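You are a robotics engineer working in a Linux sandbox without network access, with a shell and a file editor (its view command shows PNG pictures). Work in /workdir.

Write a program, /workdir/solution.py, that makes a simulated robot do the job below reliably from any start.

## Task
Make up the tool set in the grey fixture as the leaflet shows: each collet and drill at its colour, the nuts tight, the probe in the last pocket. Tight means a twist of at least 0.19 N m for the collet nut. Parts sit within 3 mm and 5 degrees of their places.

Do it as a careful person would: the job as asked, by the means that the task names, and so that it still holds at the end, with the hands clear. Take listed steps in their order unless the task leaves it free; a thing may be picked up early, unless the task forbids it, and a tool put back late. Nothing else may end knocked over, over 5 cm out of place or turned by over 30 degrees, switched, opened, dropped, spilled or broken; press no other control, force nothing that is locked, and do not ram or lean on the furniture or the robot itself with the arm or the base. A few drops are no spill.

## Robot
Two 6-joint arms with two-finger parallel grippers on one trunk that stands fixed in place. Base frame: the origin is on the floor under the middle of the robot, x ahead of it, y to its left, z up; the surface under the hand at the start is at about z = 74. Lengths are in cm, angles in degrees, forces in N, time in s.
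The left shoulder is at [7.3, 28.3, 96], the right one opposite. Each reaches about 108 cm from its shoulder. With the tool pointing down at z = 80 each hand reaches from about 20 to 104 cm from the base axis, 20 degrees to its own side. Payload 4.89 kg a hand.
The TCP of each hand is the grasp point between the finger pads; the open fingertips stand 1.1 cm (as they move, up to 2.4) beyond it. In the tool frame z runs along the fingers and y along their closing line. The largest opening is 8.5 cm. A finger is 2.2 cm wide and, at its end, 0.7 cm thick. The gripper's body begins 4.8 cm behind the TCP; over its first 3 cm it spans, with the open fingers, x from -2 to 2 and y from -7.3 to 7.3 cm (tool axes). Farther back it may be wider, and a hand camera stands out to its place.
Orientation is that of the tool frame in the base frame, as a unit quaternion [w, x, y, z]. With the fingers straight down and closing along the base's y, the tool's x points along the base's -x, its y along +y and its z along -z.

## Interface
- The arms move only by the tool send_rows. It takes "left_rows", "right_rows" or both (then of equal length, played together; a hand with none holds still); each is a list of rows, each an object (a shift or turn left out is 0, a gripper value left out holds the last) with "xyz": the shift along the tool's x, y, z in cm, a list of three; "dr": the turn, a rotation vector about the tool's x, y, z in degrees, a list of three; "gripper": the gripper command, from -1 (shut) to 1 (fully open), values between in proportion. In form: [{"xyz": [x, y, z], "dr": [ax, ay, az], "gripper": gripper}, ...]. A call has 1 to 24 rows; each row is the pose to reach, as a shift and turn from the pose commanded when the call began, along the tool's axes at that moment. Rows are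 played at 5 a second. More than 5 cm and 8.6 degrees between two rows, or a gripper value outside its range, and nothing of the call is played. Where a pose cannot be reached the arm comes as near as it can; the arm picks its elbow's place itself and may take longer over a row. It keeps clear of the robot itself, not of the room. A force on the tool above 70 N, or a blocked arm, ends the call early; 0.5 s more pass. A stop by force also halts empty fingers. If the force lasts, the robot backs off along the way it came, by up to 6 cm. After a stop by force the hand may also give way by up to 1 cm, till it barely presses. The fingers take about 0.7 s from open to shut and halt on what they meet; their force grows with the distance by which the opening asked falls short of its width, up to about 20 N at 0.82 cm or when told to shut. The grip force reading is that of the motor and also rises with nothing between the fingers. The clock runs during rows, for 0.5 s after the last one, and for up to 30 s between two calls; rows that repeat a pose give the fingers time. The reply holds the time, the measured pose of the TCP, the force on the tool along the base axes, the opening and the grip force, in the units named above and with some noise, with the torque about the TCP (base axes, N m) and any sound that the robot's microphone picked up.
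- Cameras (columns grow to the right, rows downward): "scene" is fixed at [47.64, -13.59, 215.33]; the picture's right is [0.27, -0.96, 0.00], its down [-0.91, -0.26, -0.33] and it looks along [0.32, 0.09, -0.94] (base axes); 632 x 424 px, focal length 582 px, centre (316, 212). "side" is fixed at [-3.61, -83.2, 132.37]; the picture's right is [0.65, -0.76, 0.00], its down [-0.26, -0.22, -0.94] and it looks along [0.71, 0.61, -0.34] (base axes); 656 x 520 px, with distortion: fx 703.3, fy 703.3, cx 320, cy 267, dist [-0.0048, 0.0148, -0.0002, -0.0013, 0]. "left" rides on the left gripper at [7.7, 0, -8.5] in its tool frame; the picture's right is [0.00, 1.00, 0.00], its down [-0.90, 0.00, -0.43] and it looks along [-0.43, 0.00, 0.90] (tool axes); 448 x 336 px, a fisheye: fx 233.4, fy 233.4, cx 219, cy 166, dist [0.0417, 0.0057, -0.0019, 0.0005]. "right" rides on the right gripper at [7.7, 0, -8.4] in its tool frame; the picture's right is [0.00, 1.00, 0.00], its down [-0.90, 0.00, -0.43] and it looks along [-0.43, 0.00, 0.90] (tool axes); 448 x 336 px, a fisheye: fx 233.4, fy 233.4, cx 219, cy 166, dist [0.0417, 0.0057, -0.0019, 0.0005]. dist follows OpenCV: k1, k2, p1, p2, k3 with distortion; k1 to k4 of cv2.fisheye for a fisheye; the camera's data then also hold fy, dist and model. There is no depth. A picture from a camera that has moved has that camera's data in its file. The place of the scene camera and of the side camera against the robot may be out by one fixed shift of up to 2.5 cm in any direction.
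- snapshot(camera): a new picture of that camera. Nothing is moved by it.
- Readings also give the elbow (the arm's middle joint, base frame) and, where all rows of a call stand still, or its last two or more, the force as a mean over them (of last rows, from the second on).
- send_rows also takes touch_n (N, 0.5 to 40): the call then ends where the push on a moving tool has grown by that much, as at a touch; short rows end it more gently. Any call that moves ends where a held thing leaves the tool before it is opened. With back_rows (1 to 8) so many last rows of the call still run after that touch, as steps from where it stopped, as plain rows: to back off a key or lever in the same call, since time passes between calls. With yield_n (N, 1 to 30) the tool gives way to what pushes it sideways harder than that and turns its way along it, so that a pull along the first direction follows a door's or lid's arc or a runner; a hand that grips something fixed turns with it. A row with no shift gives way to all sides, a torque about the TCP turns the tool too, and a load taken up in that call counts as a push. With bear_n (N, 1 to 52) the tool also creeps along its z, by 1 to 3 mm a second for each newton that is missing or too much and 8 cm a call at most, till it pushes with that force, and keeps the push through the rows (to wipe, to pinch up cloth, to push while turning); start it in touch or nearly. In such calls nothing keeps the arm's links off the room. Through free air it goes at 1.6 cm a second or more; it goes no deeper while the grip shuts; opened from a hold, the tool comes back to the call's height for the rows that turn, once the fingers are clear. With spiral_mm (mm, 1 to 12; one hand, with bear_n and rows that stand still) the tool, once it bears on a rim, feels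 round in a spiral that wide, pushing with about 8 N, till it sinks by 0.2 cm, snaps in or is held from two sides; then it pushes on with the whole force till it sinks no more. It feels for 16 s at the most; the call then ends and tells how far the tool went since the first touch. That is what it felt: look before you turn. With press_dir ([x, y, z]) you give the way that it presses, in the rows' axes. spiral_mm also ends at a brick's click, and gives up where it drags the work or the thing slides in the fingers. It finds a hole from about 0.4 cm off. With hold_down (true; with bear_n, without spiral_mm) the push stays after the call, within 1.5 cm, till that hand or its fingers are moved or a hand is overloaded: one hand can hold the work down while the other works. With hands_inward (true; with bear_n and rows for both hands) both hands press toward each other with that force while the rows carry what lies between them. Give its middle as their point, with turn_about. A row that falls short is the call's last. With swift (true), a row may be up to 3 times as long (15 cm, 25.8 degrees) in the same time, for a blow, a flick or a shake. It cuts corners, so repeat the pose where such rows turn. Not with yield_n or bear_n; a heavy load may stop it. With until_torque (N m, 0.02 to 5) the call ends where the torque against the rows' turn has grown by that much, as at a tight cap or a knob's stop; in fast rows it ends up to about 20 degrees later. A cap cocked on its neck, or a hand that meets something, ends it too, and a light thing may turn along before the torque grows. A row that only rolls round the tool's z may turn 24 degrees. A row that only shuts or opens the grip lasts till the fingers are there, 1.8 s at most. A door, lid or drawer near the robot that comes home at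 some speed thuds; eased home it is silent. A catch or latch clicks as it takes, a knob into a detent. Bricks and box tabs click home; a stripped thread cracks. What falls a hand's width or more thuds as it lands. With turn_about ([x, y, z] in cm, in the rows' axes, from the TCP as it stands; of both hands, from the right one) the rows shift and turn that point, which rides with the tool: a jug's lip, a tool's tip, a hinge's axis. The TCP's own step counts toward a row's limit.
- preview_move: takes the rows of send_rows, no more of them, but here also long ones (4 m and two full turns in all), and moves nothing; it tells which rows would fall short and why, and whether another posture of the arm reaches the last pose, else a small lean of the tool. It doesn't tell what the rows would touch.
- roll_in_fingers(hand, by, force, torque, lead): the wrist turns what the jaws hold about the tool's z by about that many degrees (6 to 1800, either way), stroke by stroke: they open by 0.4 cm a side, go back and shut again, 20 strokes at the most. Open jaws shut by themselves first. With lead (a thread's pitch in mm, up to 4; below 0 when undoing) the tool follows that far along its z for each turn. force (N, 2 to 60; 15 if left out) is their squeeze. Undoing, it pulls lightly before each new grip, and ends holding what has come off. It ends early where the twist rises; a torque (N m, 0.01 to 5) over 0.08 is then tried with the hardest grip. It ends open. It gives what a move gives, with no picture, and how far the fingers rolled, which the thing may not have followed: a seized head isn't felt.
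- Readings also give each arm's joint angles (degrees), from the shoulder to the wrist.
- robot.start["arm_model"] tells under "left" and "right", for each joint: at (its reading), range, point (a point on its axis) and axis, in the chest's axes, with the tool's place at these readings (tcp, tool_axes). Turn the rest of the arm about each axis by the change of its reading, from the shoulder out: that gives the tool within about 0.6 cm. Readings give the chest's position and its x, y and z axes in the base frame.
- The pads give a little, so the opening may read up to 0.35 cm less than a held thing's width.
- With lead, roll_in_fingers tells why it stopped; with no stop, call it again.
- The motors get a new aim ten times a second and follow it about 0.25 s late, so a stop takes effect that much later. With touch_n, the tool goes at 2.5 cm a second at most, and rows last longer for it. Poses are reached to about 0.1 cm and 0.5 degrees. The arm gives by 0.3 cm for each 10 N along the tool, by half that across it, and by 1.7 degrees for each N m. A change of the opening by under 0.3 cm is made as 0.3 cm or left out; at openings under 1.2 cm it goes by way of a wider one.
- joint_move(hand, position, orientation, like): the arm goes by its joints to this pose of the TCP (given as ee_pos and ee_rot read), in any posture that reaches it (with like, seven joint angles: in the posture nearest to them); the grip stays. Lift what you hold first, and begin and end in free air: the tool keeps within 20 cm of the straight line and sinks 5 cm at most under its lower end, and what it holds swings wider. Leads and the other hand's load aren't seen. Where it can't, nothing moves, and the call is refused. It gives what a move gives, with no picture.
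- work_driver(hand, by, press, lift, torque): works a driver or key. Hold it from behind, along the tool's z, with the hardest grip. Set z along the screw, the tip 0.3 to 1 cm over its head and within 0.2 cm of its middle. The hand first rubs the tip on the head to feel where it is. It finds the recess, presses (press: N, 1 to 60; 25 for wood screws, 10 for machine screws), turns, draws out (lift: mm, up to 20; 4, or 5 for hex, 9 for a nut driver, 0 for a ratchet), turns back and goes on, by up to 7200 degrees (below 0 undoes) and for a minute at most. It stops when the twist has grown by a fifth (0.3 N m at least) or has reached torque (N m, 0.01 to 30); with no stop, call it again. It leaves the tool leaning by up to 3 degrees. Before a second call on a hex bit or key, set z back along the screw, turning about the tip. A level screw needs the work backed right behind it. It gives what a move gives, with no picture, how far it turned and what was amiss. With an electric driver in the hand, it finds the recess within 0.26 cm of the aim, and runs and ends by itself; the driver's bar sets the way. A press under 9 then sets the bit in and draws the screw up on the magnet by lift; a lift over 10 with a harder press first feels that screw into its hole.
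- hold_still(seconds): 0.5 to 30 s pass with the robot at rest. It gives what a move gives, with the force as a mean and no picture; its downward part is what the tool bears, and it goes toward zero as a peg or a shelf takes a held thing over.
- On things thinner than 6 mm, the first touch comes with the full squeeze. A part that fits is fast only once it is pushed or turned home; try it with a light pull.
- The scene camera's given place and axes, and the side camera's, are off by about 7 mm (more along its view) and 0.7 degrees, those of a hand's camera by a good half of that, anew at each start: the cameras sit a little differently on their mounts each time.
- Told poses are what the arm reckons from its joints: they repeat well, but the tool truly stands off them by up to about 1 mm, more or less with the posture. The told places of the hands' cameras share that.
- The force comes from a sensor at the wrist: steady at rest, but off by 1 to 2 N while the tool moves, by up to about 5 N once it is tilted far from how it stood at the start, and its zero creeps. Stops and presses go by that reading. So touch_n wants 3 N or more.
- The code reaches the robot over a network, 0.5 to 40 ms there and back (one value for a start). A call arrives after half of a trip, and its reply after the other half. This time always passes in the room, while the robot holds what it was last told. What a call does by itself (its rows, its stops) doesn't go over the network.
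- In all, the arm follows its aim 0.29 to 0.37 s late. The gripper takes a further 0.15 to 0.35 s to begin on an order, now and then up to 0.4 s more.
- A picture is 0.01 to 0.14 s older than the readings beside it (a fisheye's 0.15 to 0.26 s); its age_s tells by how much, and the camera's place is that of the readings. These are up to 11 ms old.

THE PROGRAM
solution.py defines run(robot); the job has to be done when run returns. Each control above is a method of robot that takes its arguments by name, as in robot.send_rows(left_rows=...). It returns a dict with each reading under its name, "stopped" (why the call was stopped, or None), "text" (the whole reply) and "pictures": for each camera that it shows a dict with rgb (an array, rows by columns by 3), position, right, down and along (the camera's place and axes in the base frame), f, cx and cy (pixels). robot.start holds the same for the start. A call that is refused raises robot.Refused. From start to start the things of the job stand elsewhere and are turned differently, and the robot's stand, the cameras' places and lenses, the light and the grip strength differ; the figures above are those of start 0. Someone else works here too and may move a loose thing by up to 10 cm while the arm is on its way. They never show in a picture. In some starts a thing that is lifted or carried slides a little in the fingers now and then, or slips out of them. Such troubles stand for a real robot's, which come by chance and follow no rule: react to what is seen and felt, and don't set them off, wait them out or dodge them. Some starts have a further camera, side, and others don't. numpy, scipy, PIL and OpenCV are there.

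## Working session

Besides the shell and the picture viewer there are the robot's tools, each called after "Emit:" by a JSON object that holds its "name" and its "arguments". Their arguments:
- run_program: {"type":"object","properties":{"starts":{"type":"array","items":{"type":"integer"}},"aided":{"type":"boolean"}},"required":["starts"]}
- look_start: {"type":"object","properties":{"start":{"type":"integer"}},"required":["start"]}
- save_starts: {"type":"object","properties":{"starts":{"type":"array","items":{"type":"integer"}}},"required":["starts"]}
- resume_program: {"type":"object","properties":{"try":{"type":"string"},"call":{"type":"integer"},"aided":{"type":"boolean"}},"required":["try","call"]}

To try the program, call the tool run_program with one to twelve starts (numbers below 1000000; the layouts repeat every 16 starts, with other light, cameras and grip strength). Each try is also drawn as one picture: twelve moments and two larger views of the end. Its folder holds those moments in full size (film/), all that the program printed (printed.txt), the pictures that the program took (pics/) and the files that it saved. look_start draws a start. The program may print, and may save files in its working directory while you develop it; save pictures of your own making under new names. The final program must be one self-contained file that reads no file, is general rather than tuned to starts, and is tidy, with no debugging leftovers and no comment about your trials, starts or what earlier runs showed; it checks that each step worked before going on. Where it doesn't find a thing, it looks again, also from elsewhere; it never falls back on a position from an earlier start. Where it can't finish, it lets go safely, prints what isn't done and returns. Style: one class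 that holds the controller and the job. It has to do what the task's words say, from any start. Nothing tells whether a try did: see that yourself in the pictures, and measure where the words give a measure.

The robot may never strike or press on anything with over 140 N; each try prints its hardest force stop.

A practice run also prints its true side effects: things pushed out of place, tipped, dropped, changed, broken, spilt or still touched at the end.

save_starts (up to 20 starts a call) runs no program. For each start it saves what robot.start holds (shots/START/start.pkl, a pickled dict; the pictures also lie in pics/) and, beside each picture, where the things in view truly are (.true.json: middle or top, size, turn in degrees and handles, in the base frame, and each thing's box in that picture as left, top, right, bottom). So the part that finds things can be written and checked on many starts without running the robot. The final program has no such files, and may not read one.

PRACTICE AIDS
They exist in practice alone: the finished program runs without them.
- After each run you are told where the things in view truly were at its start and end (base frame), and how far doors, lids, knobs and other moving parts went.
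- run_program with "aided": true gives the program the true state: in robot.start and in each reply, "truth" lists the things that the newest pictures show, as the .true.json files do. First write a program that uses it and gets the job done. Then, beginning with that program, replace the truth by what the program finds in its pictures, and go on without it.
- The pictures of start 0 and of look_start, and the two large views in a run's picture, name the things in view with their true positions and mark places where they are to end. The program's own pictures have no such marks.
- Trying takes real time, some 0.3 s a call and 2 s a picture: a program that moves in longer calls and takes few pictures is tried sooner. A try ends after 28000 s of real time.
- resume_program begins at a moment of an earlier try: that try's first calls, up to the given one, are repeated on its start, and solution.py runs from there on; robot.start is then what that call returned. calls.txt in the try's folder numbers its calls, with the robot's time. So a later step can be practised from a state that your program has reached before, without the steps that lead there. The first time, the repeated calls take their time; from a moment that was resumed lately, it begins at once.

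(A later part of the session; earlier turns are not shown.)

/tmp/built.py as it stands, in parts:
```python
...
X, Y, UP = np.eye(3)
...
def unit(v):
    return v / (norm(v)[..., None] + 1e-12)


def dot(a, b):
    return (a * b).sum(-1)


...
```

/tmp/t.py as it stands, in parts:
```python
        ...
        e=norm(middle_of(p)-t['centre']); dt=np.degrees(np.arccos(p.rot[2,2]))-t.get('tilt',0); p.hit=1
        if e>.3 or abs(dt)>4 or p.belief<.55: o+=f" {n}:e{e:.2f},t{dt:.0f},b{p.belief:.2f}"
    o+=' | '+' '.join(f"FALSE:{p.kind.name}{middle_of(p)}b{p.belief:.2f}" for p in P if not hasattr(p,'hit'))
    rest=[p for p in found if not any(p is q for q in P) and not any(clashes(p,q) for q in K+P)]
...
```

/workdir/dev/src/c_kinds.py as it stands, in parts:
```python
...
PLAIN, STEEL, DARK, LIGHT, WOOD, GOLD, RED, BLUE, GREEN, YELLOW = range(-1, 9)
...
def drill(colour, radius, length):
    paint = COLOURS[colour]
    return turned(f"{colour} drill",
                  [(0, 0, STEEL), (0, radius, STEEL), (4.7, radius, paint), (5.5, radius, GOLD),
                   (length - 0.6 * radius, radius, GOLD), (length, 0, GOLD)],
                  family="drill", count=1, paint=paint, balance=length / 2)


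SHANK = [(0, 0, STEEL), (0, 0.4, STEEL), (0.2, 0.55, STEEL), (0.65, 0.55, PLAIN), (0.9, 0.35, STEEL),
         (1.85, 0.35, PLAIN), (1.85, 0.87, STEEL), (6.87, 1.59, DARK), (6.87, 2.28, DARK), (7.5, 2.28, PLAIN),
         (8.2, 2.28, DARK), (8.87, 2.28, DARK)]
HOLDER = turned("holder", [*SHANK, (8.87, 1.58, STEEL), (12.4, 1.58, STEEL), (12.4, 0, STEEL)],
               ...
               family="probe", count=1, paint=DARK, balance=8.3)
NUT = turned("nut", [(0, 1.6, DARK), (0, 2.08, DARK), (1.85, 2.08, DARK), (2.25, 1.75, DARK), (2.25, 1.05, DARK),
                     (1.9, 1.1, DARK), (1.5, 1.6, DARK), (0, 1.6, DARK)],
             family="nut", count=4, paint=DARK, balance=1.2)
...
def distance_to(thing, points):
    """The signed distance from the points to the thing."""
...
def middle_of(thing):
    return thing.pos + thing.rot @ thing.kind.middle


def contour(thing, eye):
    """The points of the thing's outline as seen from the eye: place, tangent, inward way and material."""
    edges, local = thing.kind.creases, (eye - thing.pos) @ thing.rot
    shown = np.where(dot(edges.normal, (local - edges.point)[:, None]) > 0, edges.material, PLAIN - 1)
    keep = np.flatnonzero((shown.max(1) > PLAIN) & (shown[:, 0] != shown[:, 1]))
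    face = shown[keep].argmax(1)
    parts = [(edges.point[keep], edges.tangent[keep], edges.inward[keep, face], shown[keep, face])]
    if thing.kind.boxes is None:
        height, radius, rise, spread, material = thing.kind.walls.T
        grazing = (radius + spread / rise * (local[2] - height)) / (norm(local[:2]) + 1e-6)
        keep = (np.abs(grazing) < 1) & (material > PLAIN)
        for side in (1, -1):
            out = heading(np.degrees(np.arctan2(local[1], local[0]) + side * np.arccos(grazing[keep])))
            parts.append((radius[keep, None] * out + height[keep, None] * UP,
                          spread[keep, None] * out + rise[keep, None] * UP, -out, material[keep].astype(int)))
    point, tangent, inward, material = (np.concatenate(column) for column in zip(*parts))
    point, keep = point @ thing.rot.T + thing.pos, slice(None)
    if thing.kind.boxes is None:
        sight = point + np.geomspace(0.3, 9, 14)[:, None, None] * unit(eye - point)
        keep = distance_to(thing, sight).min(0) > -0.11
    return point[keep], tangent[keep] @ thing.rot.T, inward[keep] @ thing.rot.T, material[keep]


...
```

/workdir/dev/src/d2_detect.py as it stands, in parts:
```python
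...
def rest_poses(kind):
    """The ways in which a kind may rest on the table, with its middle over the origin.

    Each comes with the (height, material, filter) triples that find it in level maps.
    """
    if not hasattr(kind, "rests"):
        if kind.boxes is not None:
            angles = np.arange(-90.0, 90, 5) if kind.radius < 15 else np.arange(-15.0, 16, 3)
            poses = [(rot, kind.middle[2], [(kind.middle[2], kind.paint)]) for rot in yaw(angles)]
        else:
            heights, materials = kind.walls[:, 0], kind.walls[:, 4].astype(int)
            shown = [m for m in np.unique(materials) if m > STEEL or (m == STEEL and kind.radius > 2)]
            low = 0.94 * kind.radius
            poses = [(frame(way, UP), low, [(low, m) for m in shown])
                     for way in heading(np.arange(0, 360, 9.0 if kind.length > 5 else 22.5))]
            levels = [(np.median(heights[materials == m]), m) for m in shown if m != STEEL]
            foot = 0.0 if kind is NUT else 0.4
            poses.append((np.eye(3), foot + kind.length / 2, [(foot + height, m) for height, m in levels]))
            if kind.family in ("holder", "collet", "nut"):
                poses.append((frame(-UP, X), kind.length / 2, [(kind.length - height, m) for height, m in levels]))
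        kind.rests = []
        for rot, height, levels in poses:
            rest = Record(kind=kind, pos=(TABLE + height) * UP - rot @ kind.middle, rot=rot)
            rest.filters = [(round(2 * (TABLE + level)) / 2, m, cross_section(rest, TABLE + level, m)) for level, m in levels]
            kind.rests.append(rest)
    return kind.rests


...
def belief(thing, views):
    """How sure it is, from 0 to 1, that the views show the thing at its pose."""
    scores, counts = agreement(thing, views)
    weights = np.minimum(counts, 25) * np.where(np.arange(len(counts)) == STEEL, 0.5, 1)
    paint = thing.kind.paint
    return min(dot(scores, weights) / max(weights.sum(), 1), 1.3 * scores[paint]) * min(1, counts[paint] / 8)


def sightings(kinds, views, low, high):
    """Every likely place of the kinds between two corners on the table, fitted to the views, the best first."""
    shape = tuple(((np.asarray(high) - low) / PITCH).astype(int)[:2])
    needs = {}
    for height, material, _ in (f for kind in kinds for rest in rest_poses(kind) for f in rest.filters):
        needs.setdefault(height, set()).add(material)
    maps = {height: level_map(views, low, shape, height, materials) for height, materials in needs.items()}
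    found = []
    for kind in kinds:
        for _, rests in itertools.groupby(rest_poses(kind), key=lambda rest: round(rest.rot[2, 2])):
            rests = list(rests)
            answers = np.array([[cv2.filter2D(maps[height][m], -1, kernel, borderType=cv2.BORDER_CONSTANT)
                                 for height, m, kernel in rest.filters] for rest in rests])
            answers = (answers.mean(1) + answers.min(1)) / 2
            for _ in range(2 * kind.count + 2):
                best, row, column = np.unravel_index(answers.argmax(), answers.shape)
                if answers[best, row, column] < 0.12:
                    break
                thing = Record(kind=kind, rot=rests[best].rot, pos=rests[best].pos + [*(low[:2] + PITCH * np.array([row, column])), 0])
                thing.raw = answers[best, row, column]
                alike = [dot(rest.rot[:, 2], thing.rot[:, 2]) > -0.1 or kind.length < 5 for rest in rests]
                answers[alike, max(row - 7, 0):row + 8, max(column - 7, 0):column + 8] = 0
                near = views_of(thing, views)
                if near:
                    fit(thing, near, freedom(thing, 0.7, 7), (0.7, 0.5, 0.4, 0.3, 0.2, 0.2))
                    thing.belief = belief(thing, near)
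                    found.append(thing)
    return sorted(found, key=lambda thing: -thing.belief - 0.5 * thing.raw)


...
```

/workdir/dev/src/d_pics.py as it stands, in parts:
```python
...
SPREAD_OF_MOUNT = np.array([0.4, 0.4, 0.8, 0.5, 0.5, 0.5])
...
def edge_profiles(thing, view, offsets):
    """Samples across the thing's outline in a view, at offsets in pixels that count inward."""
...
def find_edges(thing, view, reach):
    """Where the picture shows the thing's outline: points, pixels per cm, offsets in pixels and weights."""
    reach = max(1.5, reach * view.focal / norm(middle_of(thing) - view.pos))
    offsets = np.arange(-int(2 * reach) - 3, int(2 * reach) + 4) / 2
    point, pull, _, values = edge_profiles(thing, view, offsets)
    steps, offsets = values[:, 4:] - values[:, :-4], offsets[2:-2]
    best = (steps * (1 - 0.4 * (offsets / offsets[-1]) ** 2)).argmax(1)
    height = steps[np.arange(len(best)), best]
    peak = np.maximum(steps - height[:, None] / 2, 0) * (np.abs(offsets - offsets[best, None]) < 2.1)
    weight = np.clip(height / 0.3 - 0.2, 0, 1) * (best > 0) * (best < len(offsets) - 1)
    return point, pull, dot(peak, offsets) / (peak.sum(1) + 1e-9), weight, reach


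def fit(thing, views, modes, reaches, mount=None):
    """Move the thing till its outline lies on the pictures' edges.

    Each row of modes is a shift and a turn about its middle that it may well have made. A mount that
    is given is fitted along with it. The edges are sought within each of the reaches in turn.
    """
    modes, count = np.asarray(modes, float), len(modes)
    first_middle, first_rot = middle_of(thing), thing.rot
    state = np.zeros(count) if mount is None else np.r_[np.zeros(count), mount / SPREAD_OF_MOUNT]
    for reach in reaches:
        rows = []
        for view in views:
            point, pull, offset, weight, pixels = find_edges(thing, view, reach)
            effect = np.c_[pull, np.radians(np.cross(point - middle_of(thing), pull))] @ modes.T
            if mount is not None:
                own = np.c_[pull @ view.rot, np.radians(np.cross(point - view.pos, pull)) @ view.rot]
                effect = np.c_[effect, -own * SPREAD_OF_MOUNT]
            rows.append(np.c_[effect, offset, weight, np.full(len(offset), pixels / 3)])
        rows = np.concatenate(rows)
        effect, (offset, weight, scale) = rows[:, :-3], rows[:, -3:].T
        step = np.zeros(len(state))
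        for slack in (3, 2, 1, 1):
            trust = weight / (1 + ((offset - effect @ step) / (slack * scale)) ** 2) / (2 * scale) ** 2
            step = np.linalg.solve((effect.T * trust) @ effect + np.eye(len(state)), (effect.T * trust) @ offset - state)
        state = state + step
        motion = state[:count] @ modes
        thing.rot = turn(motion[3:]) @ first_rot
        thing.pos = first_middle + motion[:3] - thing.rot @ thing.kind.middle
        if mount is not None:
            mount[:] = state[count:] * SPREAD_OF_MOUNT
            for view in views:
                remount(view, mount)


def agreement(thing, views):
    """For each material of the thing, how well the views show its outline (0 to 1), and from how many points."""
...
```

View /workdir/v/a.png

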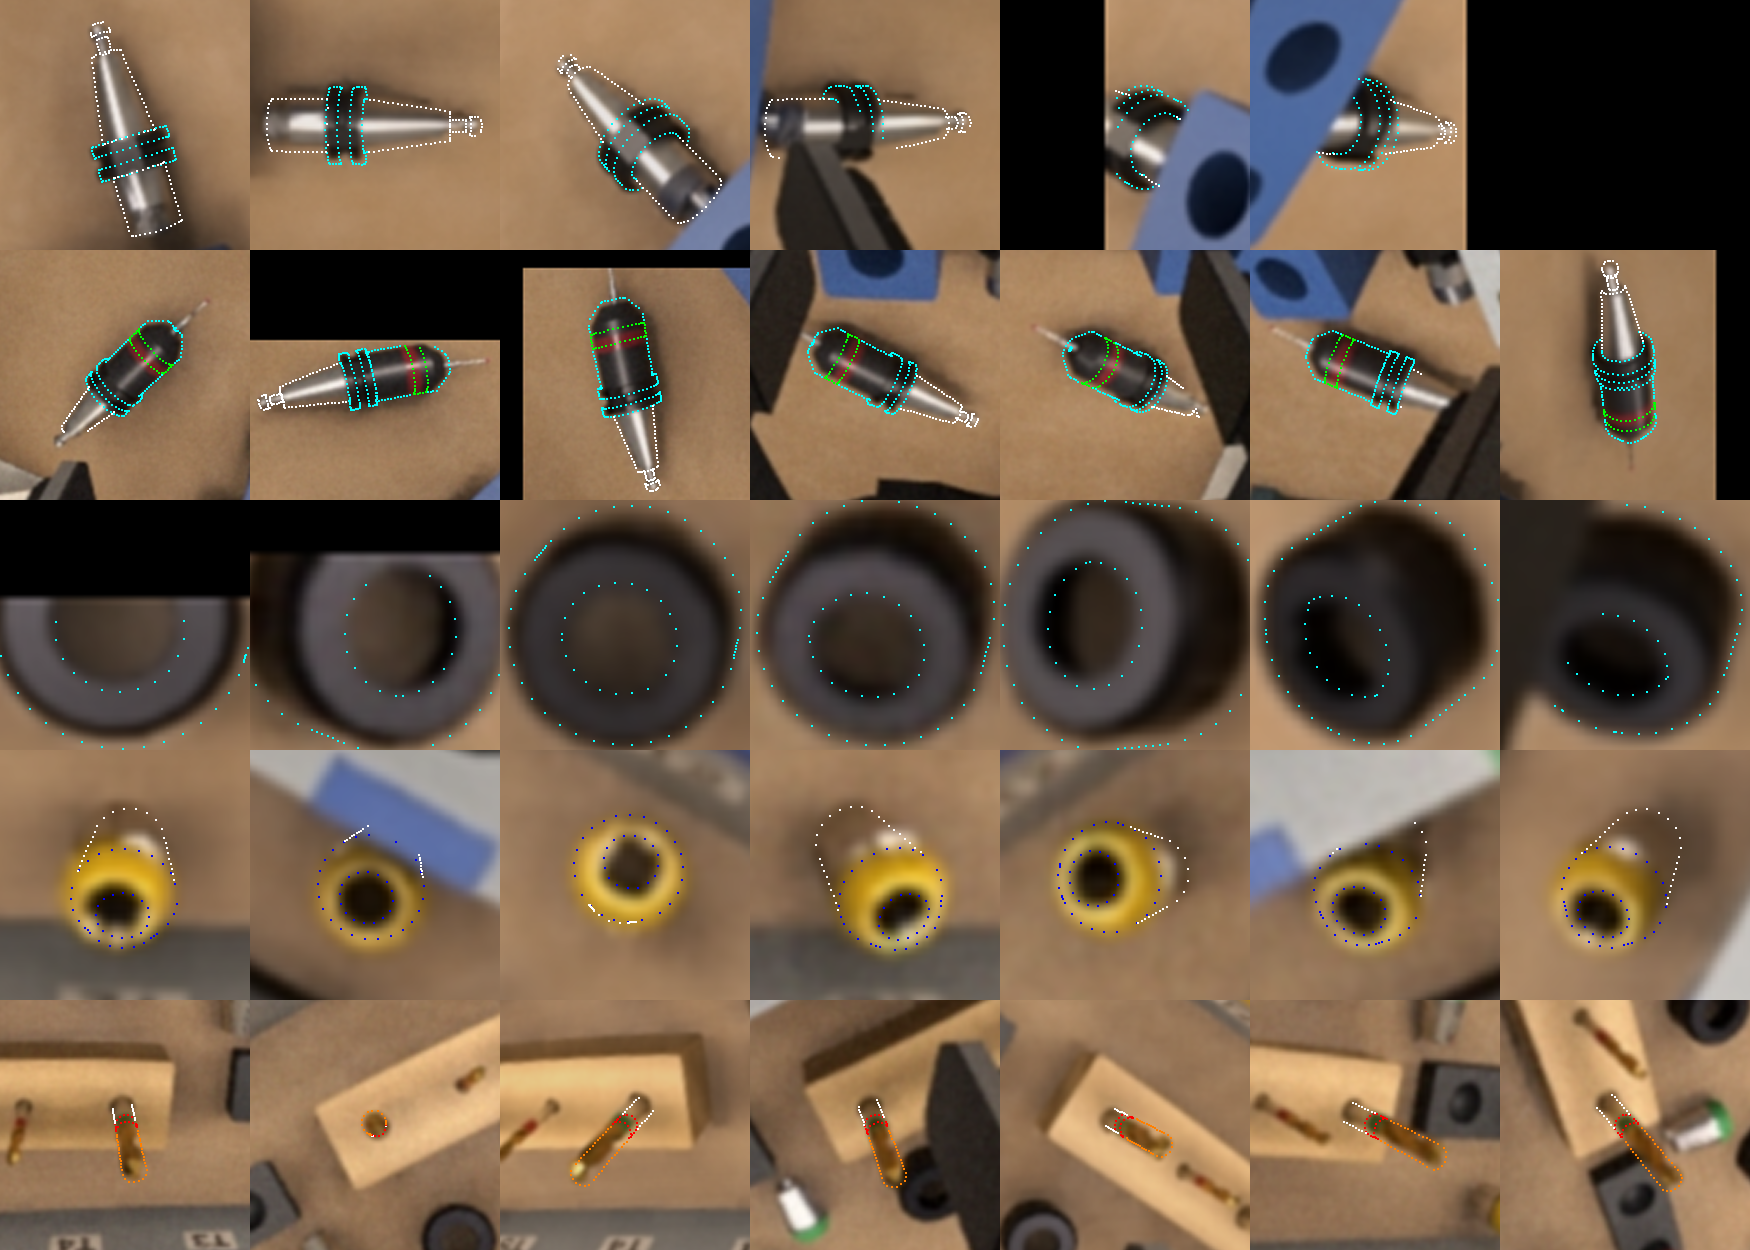

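```bash
cd /workdir; python3 - <<'E'
p='dev/src/c_kinds.py'; s=open(p).read()
s=s.replace("""(0.65, 0.55, PLAIN), (0.9, 0.35, STEEL),
         (1.85, 0.35, PLAIN), (1.85, 0.87, STEEL), (6.87, 1.59, DARK), (6.87, 2.28, DARK), (7.5, 2.28, PLAIN),
         (8.2, 2.28, DARK), (8.87, 2.28, DARK)]""","""(0.65, 0.55, STEEL), (0.9, 0.35, STEEL),
         (1.85, 0.35, STEEL), (1.85, 0.87, STEEL), (6.87, 1.59, DARK), (6.87, 2.25, DARK), (8.87, 2.25, DARK)]""")
s=s.replace("""[(0, 1.6, DARK), (0, 2.08, DARK), (1.85, 2.08, DARK), (2.25, 1.75, DARK), (2.25, 1.05, DARK),
                     (1.9, 1.1, DARK), (1.5, 1.6, DARK), (0, 1.6, DARK)]""","""[(0.4, 1.6, PLAIN), (0, 1.6, STEEL), (0, 2.05, DARK), (1.85, 2.05, DARK), (2.25, 1.75, STEEL),
                     (2.25, 1.05, PLAIN), (1.9, 1.1, PLAIN), (1.5, 1.6, PLAIN), (0.4, 1.6, PLAIN)]""")
s=s.replace("[(0, 0, STEEL), (0, radius, STEEL), (4.7,","[(0, 0, PLAIN), (0, radius, PLAIN), (4.7,")
s=s.replace("""            parts.append((radius[keep, None] * out + height[keep, None] * UP,""","""            parts.append((shown[keep, None] * out + height[keep, None] * UP,""")
s=s.replace("""        keep = (np.abs(grazing) < 1) & (material > PLAIN)
""","""        keep = (np.abs(grazing) < 1) & (material > PLAIN)
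        shown = np.where(material == STEEL, 0.8 * radius, radius)  # the rim of bare steel mirrors the table
""")
s=s.replace("""        sight = point + np.geomspace(0.3, 9, 14)[:, None, None] * unit(eye - point)
        keep = distance_to(thing, sight).min(0) > -0.11""","""        sight = point + np.geomspace(0.3, 9, 14)[:, None, None] * unit(eye - point)
        keep = distance_to(thing, sight).min(0) > np.where(material == STEEL, -0.4, -0.11)""")
open(p,'w').write(s)
p='dev/src/d_pics.py'; s=open(p).read()
s=s.replace("point, pull, _, values = edge_profiles(thing, view, offsets)","point, pull, material, values = edge_profiles(thing, view, offsets)")
s=s.replace("return point, pull, dot(peak","return point, pull, material, dot(peak")
s=s.replace("""    state = np.zeros(count) if mount is None else np.r_[np.zeros(count), mount / SPREAD_OF_MOUNT]
""","""    state = np.r_[np.zeros(count + YELLOW + 1), [] if mount is None else mount / SPREAD_OF_MOUNT]
""")
s=s.replace("""            point, pull, offset, weight, pixels = find_edges(thing, view, reach)
            effect = np.c_[pull, np.radians(np.cross(point - middle_of(thing), pull))] @ modes.T
""","""            point, pull, material, offset, weight, pixels = find_edges(thing, view, reach)
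            bleed = 0.6 * np.eye(YELLOW + 1)[material]  # each material's edges show a little in or out
            offset = offset - bleed @ state[count:count + YELLOW + 1]
            effect = np.c_[np.c_[pull, np.radians(np.cross(point - middle_of(thing), pull))] @ modes.T, bleed]
            weight = weight * np.where(material == STEEL, 0.3, 1) * min(1, 30 / (weight.sum() + 1))
""")
s=s.replace("state[count:] * SPREAD_OF_MOUNT","state[-6:] * SPREAD_OF_MOUNT")
open(p,'w').write(s)
p='dev/src/d2_detect.py'; s=open(p).read()
s=s.replace("np.where(np.arange(len(counts)) == STEEL, 0.5, 1)","np.where(np.arange(len(counts)) == STEEL, steel, 1)")
s=s.replace("    scores, counts = agreement(thing, views)\n","    scores, counts = agreement(thing, views)\n    steel = 0.1 if abs(thing.rot[2, 2]) > 0.9 and thing.kind is not NUT else 0.7\n")
s=s.replace("if m > STEEL or (m == STEEL and kind.radius > 2)]","if m > STEEL or (m == STEEL and kind.length > 12)]")
s=s.replace("key=lambda thing: -thing.belief - 0.5 * thing.raw)","key=lambda thing: -(thing.belief + 0.5 * thing.raw) * (thing.kind.length * thing.kind.radius) ** 0.3)")
open(p,'w').write(s)
E
sed -i "s/if e>.3 or abs(dt)>4 or p.belief<.55/if 'drill' not in p.kind.name and (e>.25 or abs(dt)>5 or p.belief<.55)/; s/o+=f\" MISS:{n}{t\['centre'\]}\"; continue/o+='' if 'drill' in t['name'] else f\" MISS:{n}{t['centre']}\"; continue/; s/for p in P if not hasattr(p,'hit'))/for p in P if not hasattr(p,'hit') and p.kind is not NUT)/" /tmp/t.py; cp /tmp/t.py dev/evaldet.py
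export OMP_NUM_THREADS=1; (python3 /tmp/t.py "range(8)" > /tmp/o1 2>&1 &  python3 /tmp/t.py "range(8,16)" >/tmp/o2 2>&1; wait); cat /tmp/o1 /tmp/o2
```

```text
0 21s .73 .66 .86 .96 .98 | h:e0.35,t2,b0.78 rc:e0.35,t2,b0.80 gc:e0.23,t7,b0.70 MISS:h[88.2, -27.1, 76.2] yc:e0.45,t2,b0.59 p:e0.37,t-3,b0.69 |  next [('nut', 0.48), ('nut', 0.45)]
1 17s .71 .63 .85 .94 .98 | bc:e0.14,t5,b0.92 h:e0.27,t2,b0.56 yc:e0.30,t1,b0.61 p:e0.51,t-2,b0.68 |  next [('nut', 0.47), ('nut', 0.47)]
2 17s .69 .55 .98 .70 .98 | h:e0.29,t0,b0.76 rc:e0.31,t2,b0.76 MISS:h[90.4, 17.1, 76.2] gc:e0.29,t2,b0.85 yc:e0.41,t4,b0.56 p:e0.27,t-2,b0.71 |  next [('nut', 0.5), ('nut', 0.5)]
3 16s .69 .64 .84 .91 .97 | rc:e0.27,t4,b0.76 MISS:h[76.7, -49.2, 76.2] yc:e0.38,t5,b0.55 MISS:p[83.4, -54.0, 76.6] n:e0.13,t2,b0.47 | FALSE:holder[65.73 36.27 80.58]b0.45 next [('nut', 0.42), ('nut', 0.35)]
4 16s .76 .60 .84 .94 .97 | MISS:h[85.0, 39.1, 80.6] p:e0.32,t-1,b0.59 |  next [('holder', 0.38), ('yellow drill', 0.36)]
5 16s .67 .61 .88 .95 .96 | rc:e0.37,t5,b0.76 MISS:h[84.8, 42.6, 76.2] yc:e0.42,t5,b0.51 p:e0.28,t-2,b0.70 n:e0.17,t2,b0.54 |  next [('nut', 0.44), ('nut', 0.39)]
6 16s .65 .56 .76 .74 .93 | rc:e0.23,t6,b0.76 MISS:h[82.4, 38.1, 76.0] gc:e0.25,t6,b0.87 yc:e0.20,t8,b0.69 p:e0.32,t-0,b0.63 n:e0.02,t2,b0.50 | FALSE:holder[61.68 61.29 80.71]b0.45 next [('nut', 0.45), ('nut', 0.41)]
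7 16s .67 .65 .79 .90 .96 | rc:e0.30,t4,b0.79 yc:e0.28,t1,b0.56 p:e0.40,t0,b0.50 |  next [('nut', 0.44), ('nut', 0.38)]
8 19s .70 .82 .52 .96 .93 | MISS:h[77.4, 34.1, 80.5] rc:e0.32,t2,b0.76 h:e0.29,t1,b0.81 yc:e0.44,t3,b0.59 MISS:p[80.6, -33.1, 83.9] | FALSE:holder[60.87 61.1  80.61]b0.43 next [('nut', 0.5), ('yellow drill', 0.32)]
9 18s .71 .59 .80 .97 .97 | rc:e0.26,t2,b0.76 yc:e0.27,t2,b0.52 |  next [('nut', 0.46), ('nut', 0.46)]
10 17s .74 .69 .78 .90 .93 | MISS:h[62.4, 20.6, 76.2] rc:e0.33,t4,b0.78 MISS:h[89.0, 21.6, 76.2] h:e0.29,t0,b0.79 yc:e0.40,t2,b0.65 p:e0.44,t-3,b0.68 |  next [('nut', 0.43), ('nut', 0.42)]
11 16s .84 .60 .86 .99 .93 | rc:e0.27,t3,b0.78 MISS:h[66.9, 31.4, 76.2] yc:e0.36,t3,b0.72 p:e0.38,t-2,b0.59 |  next [('nut', 0.45), ('nut', 0.44)]
12 16s .70 .66 .87 .96 .99 | rc:e0.26,t3,b0.70 p:e0.42,t-2,b0.58 |  next [('nut', 0.48), ('nut', 0.47)]
13 16s .73 .63 .85 .93 .96 | MISS:h[67.1, 38.4, 76.2] yc:e0.38,t3,b0.57 p:e0.51,t-3,b0.72 |  next [('nut', 0.48), ('nut', 0.46)]
14 16s .82 .64 .73 .98 .97 | yc:e0.33,t1,b0.67 p:e0.33,t-3,b0.71 |  next [('nut', 0.48), ('yellow drill', 0.3)]
15 16s .83 .77 .90 .97 .98 | MISS:h[68.1, 35.0, 76.2] MISS:h[77.9, 49.4, 80.2] yc:e0.37,t2,b0.64 p:e0.34,t-2,b0.73 |  next [('nut', 0.43), ('nut', 0.4)]
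```

```bash
cd /workdir; ls; ls dev dev/src; wc -l dev/src/*; cat dev/src/a_head.py dev/src/b_geom.py
```

```text
dev
fx.py
mont.py
ortho.py
pics
runs
shots
solution.py
start0
v
dev:
cal.pkl
cal.py
cal2.pkl
cam.py
evaldet.py
off.py
sheet.py
src
world0.pkl
world1.pkl
world10.pkl
world11.pkl
world12.pkl
world13.pkl
world14.pkl
world15.pkl
world2.pkl
world3.pkl
world4.pkl
world5.pkl
world6.pkl
world7.pkl
world8.pkl
world9.pkl
x0.py

dev/src:
a_head.py
b_geom.py
c_kinds.py
d2_detect.py
d_pics.py
e_motion.py
f_survey0.py
   22 dev/src/a_head.py
  126 dev/src/b_geom.py
  146 dev/src/c_kinds.py
  124 dev/src/d2_detect.py
  194 dev/src/d_pics.py
  146 dev/src/e_motion.py
   50 dev/src/f_survey0.py
  808 total
"""Make up the tool set as the leaflet shows: holders, collets, drills, nuts and, last, the probe.

The hand cameras are calibrated on the fixture and find every thing by fitting its outline to their
pictures. Grasps and paths are searched against the things found, and each step is checked by sight
or by feel. Lengths are in cm, angles in degrees, forces in N and torques in N m.
"""
import itertools
from functools import lru_cache
from types import SimpleNamespace as Record

import cv2
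import numpy as np
from scipy.spatial.transform import Rotation

X, Y, UP = np.eye(3)
SIDE = {"left": 1, "right": -1}
TABLE = 74.0
OPEN = 8.5
LENS = np.array([7.68, 0.0, -8.43])
LENS_AXES = np.array([[0, 1, 0], [-0.9025, 0, -0.4308], [-0.4308, 0, 0.9025]]).T
FAR = 3.0  # clearances beyond this are all alike


# ---------------------------------------------------------------------------------- geometry

def norm(v):
    return np.linalg.norm(v, axis=-1)


def unit(v):
    return v / (norm(v)[..., None] + 1e-12)


def dot(a, b):
    return (a * b).sum(-1)


def turn(vector):
    """Rotation matrices for rotation vectors in degrees."""
    vector = np.asarray(vector, float)
    matrices = Rotation.from_rotvec(vector.reshape(-1, 3), degrees=True).as_matrix()
    return matrices.reshape(vector.shape + (3,))


def yaw(angle):
    return turn(np.multiply.outer(angle, UP))


def turn_between(a, b):
    """The rotation vectors, in the axes of a, that lead from the frames a to the frames b."""
    return Rotation.from_matrix(np.swapaxes(a, -1, -2) @ b).as_rotvec(degrees=True)


def frame(z, x):
    """Frames with the given z axes and their x axes as near to x as they can be."""
    z = unit(np.asarray(z, float))
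    y = unit(np.cross(z, x))
    return np.stack(np.broadcast_arrays(np.cross(y, z), y, z), -1)


def heading(angle):
    angle = np.radians(angle)
    return np.stack([np.cos(angle), np.sin(angle), np.zeros_like(angle)], -1)


def apply(rot, v):
    return np.einsum("...ij,...j->...i", rot, v)


def grid(*axes):
    """Every combination of the values, as one flat array for each axis."""
    return [a.ravel() for a in np.meshgrid(*axes, indexing="ij")]


# ------------------------------------------------------------------------------------- arms

UPPER_ARM, FOREARM, WRIST_SIDE, WRIST_DROP, HAND_LENGTH = 42.5, 39.2, 13.35, 10.0, 24.2
JOINT_RANGE = np.array([[-100, -85, 12, -58, 20, -171], [100, 105, 150, 265, 160, 171]])


def shoulder(hand):
    return np.array([6.0, 42.0 * SIDE[hand], 96.0])


def arm_joints(hand, pos, rot):
    """The joint angles that put the tool at the poses, and whether they are within range."""
    mirror = np.array([1, SIDE[hand], 1])
    x, z = rot[..., 0] * mirror, rot[..., 2] * mirror
    wrist = (pos - shoulder(hand)) * mirror - HAND_LENGTH * z
    offset = np.arcsin(np.minimum(1, WRIST_SIDE / norm(wrist[..., :2])))
    swing = np.degrees(np.arctan2(wrist[..., 1], wrist[..., 0]) + offset)
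    out, across = heading(swing), heading(swing + 90)
    drop = -unit(np.cross(across, z))
    far, high = dot(wrist - WRIST_DROP * drop, out), (wrist - WRIST_DROP * drop)[..., 2]
    bend = (far ** 2 + high ** 2 - UPPER_ARM ** 2 - FOREARM ** 2) / (2 * UPPER_ARM * FOREARM)
    elbow = np.arccos(np.clip(bend, -1, 1))
    lift = np.arctan2(far, high) - np.arctan2(FOREARM * np.sin(elbow), UPPER_ARM + FOREARM * np.cos(elbow))
    nod = lift + elbow + np.pi / 2 - np.arctan2(dot(drop, out), drop[..., 2])
    nod = (nod + 1.33) % (2 * np.pi) - 1.33
    sway = np.arccos(np.clip(-dot(z, across), -1, 1))
    roll = np.arctan2(dot(np.cross(drop, x), z), -dot(drop, x))
    joints = np.degrees(np.stack([-np.radians(swing), lift, elbow, nod, sway, roll], -1))
    return joints, ((joints > JOINT_RANGE[0]) & (joints < JOINT_RANGE[1])).all(-1)


def arm_shape(hand, joints):
    """The tool's poses at the joint angles, and spheres that cover the forearm and the wrist."""
    mirror = np.array([1, SIDE[hand], 1])
    out, across = heading(-joints[..., 0]), heading(90 - joints[..., 0])
    _, lift, elbow, nod, sway, roll = np.moveaxis(np.radians(joints)[..., None], -2, 0)

    def leaning(angle):
        return np.sin(angle) * out + np.cos(angle) * UP

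    fore, drop = leaning(lift + elbow), leaning(lift + elbow + np.pi / 2 - nod)
    first = UPPER_ARM * leaning(lift) + FOREARM * fore
    second = first - WRIST_SIDE * across
    wrist = second + WRIST_DROP * drop
    z = np.sin(sway) * np.cross(across, drop) - np.cos(sway) * across
    x = np.sin(roll) * np.cross(z, drop) - np.cos(roll) * drop
    centres = [first - 24 * fore, first - 16 * fore, first - 8 * fore, first, first + 2 * across,
               (first + second) / 2, second, second - 2 * drop, (second + wrist) / 2, wrist, wrist - 2 * z]
    centres = np.stack(centres, -2) * mirror + shoulder(hand)
    return (wrist + HAND_LENGTH * z) * mirror + shoulder(hand), frame(z * mirror, x * mirror), centres


def finger_tip(opening):
    """How far the fingertips stand beyond the TCP."""
    return np.sqrt(5.75 ** 2 - (opening / 2 - 0.57) ** 2) - 3.3


@lru_cache(maxsize=None)
def hand_spheres(opening):
    """Rows of (x, y, z, radius) in the tool frame that cover the gripper and its camera."""
    pad, tip = opening / 2, finger_tip(opening)
    root, knuckle = tip - 4.45, (6.2, -6.4 - 2.3 * opening / OPEN)
    bars = [((pad + 0.38, tip - 0.38), (pad + 0.38, root + 0.7), (-0.72, 0, 0.72), 0.38, 6),
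            ((pad, tip), (pad + 0.75, tip), (-1.1, 0, 1.1), 0.0, 2),
            ((pad + 0.85, tip - 1.1), (pad + 0.85, root), (-0.58, 0.58), 0.52, 5),
            ((pad + 1.5, root - 0.65), (pad + 2.5, root - 0.65), (-0.7, 0.7), 0.7, 2),
            ((pad + 2.5, root - 0.65), knuckle, (0,), 0.9, 5),
            ((pad + 0.75, root), (1.3, -7.75), (-1.3, 1.3), 0.65, 5),
            ((5.0, knuckle[1] - 1), (2.2, -7.0), (0,), 2.0, 2)]
    spheres = [(x, side * y, z, radius) for start, end, xs, radius, count in bars
               for y, z in np.linspace(start, end, count) for x in xs for side in (1, -1)]
    spheres += [(0, 0, -7.0, 2.0), (8.0, 0, -10.0, 2.6), (5.5, 0, -11.5, 2.0)]
    return np.array(spheres + [(0, 0, z, 4.2) for z in (-11.5, -14.5, -17.5, -20.5)])
```

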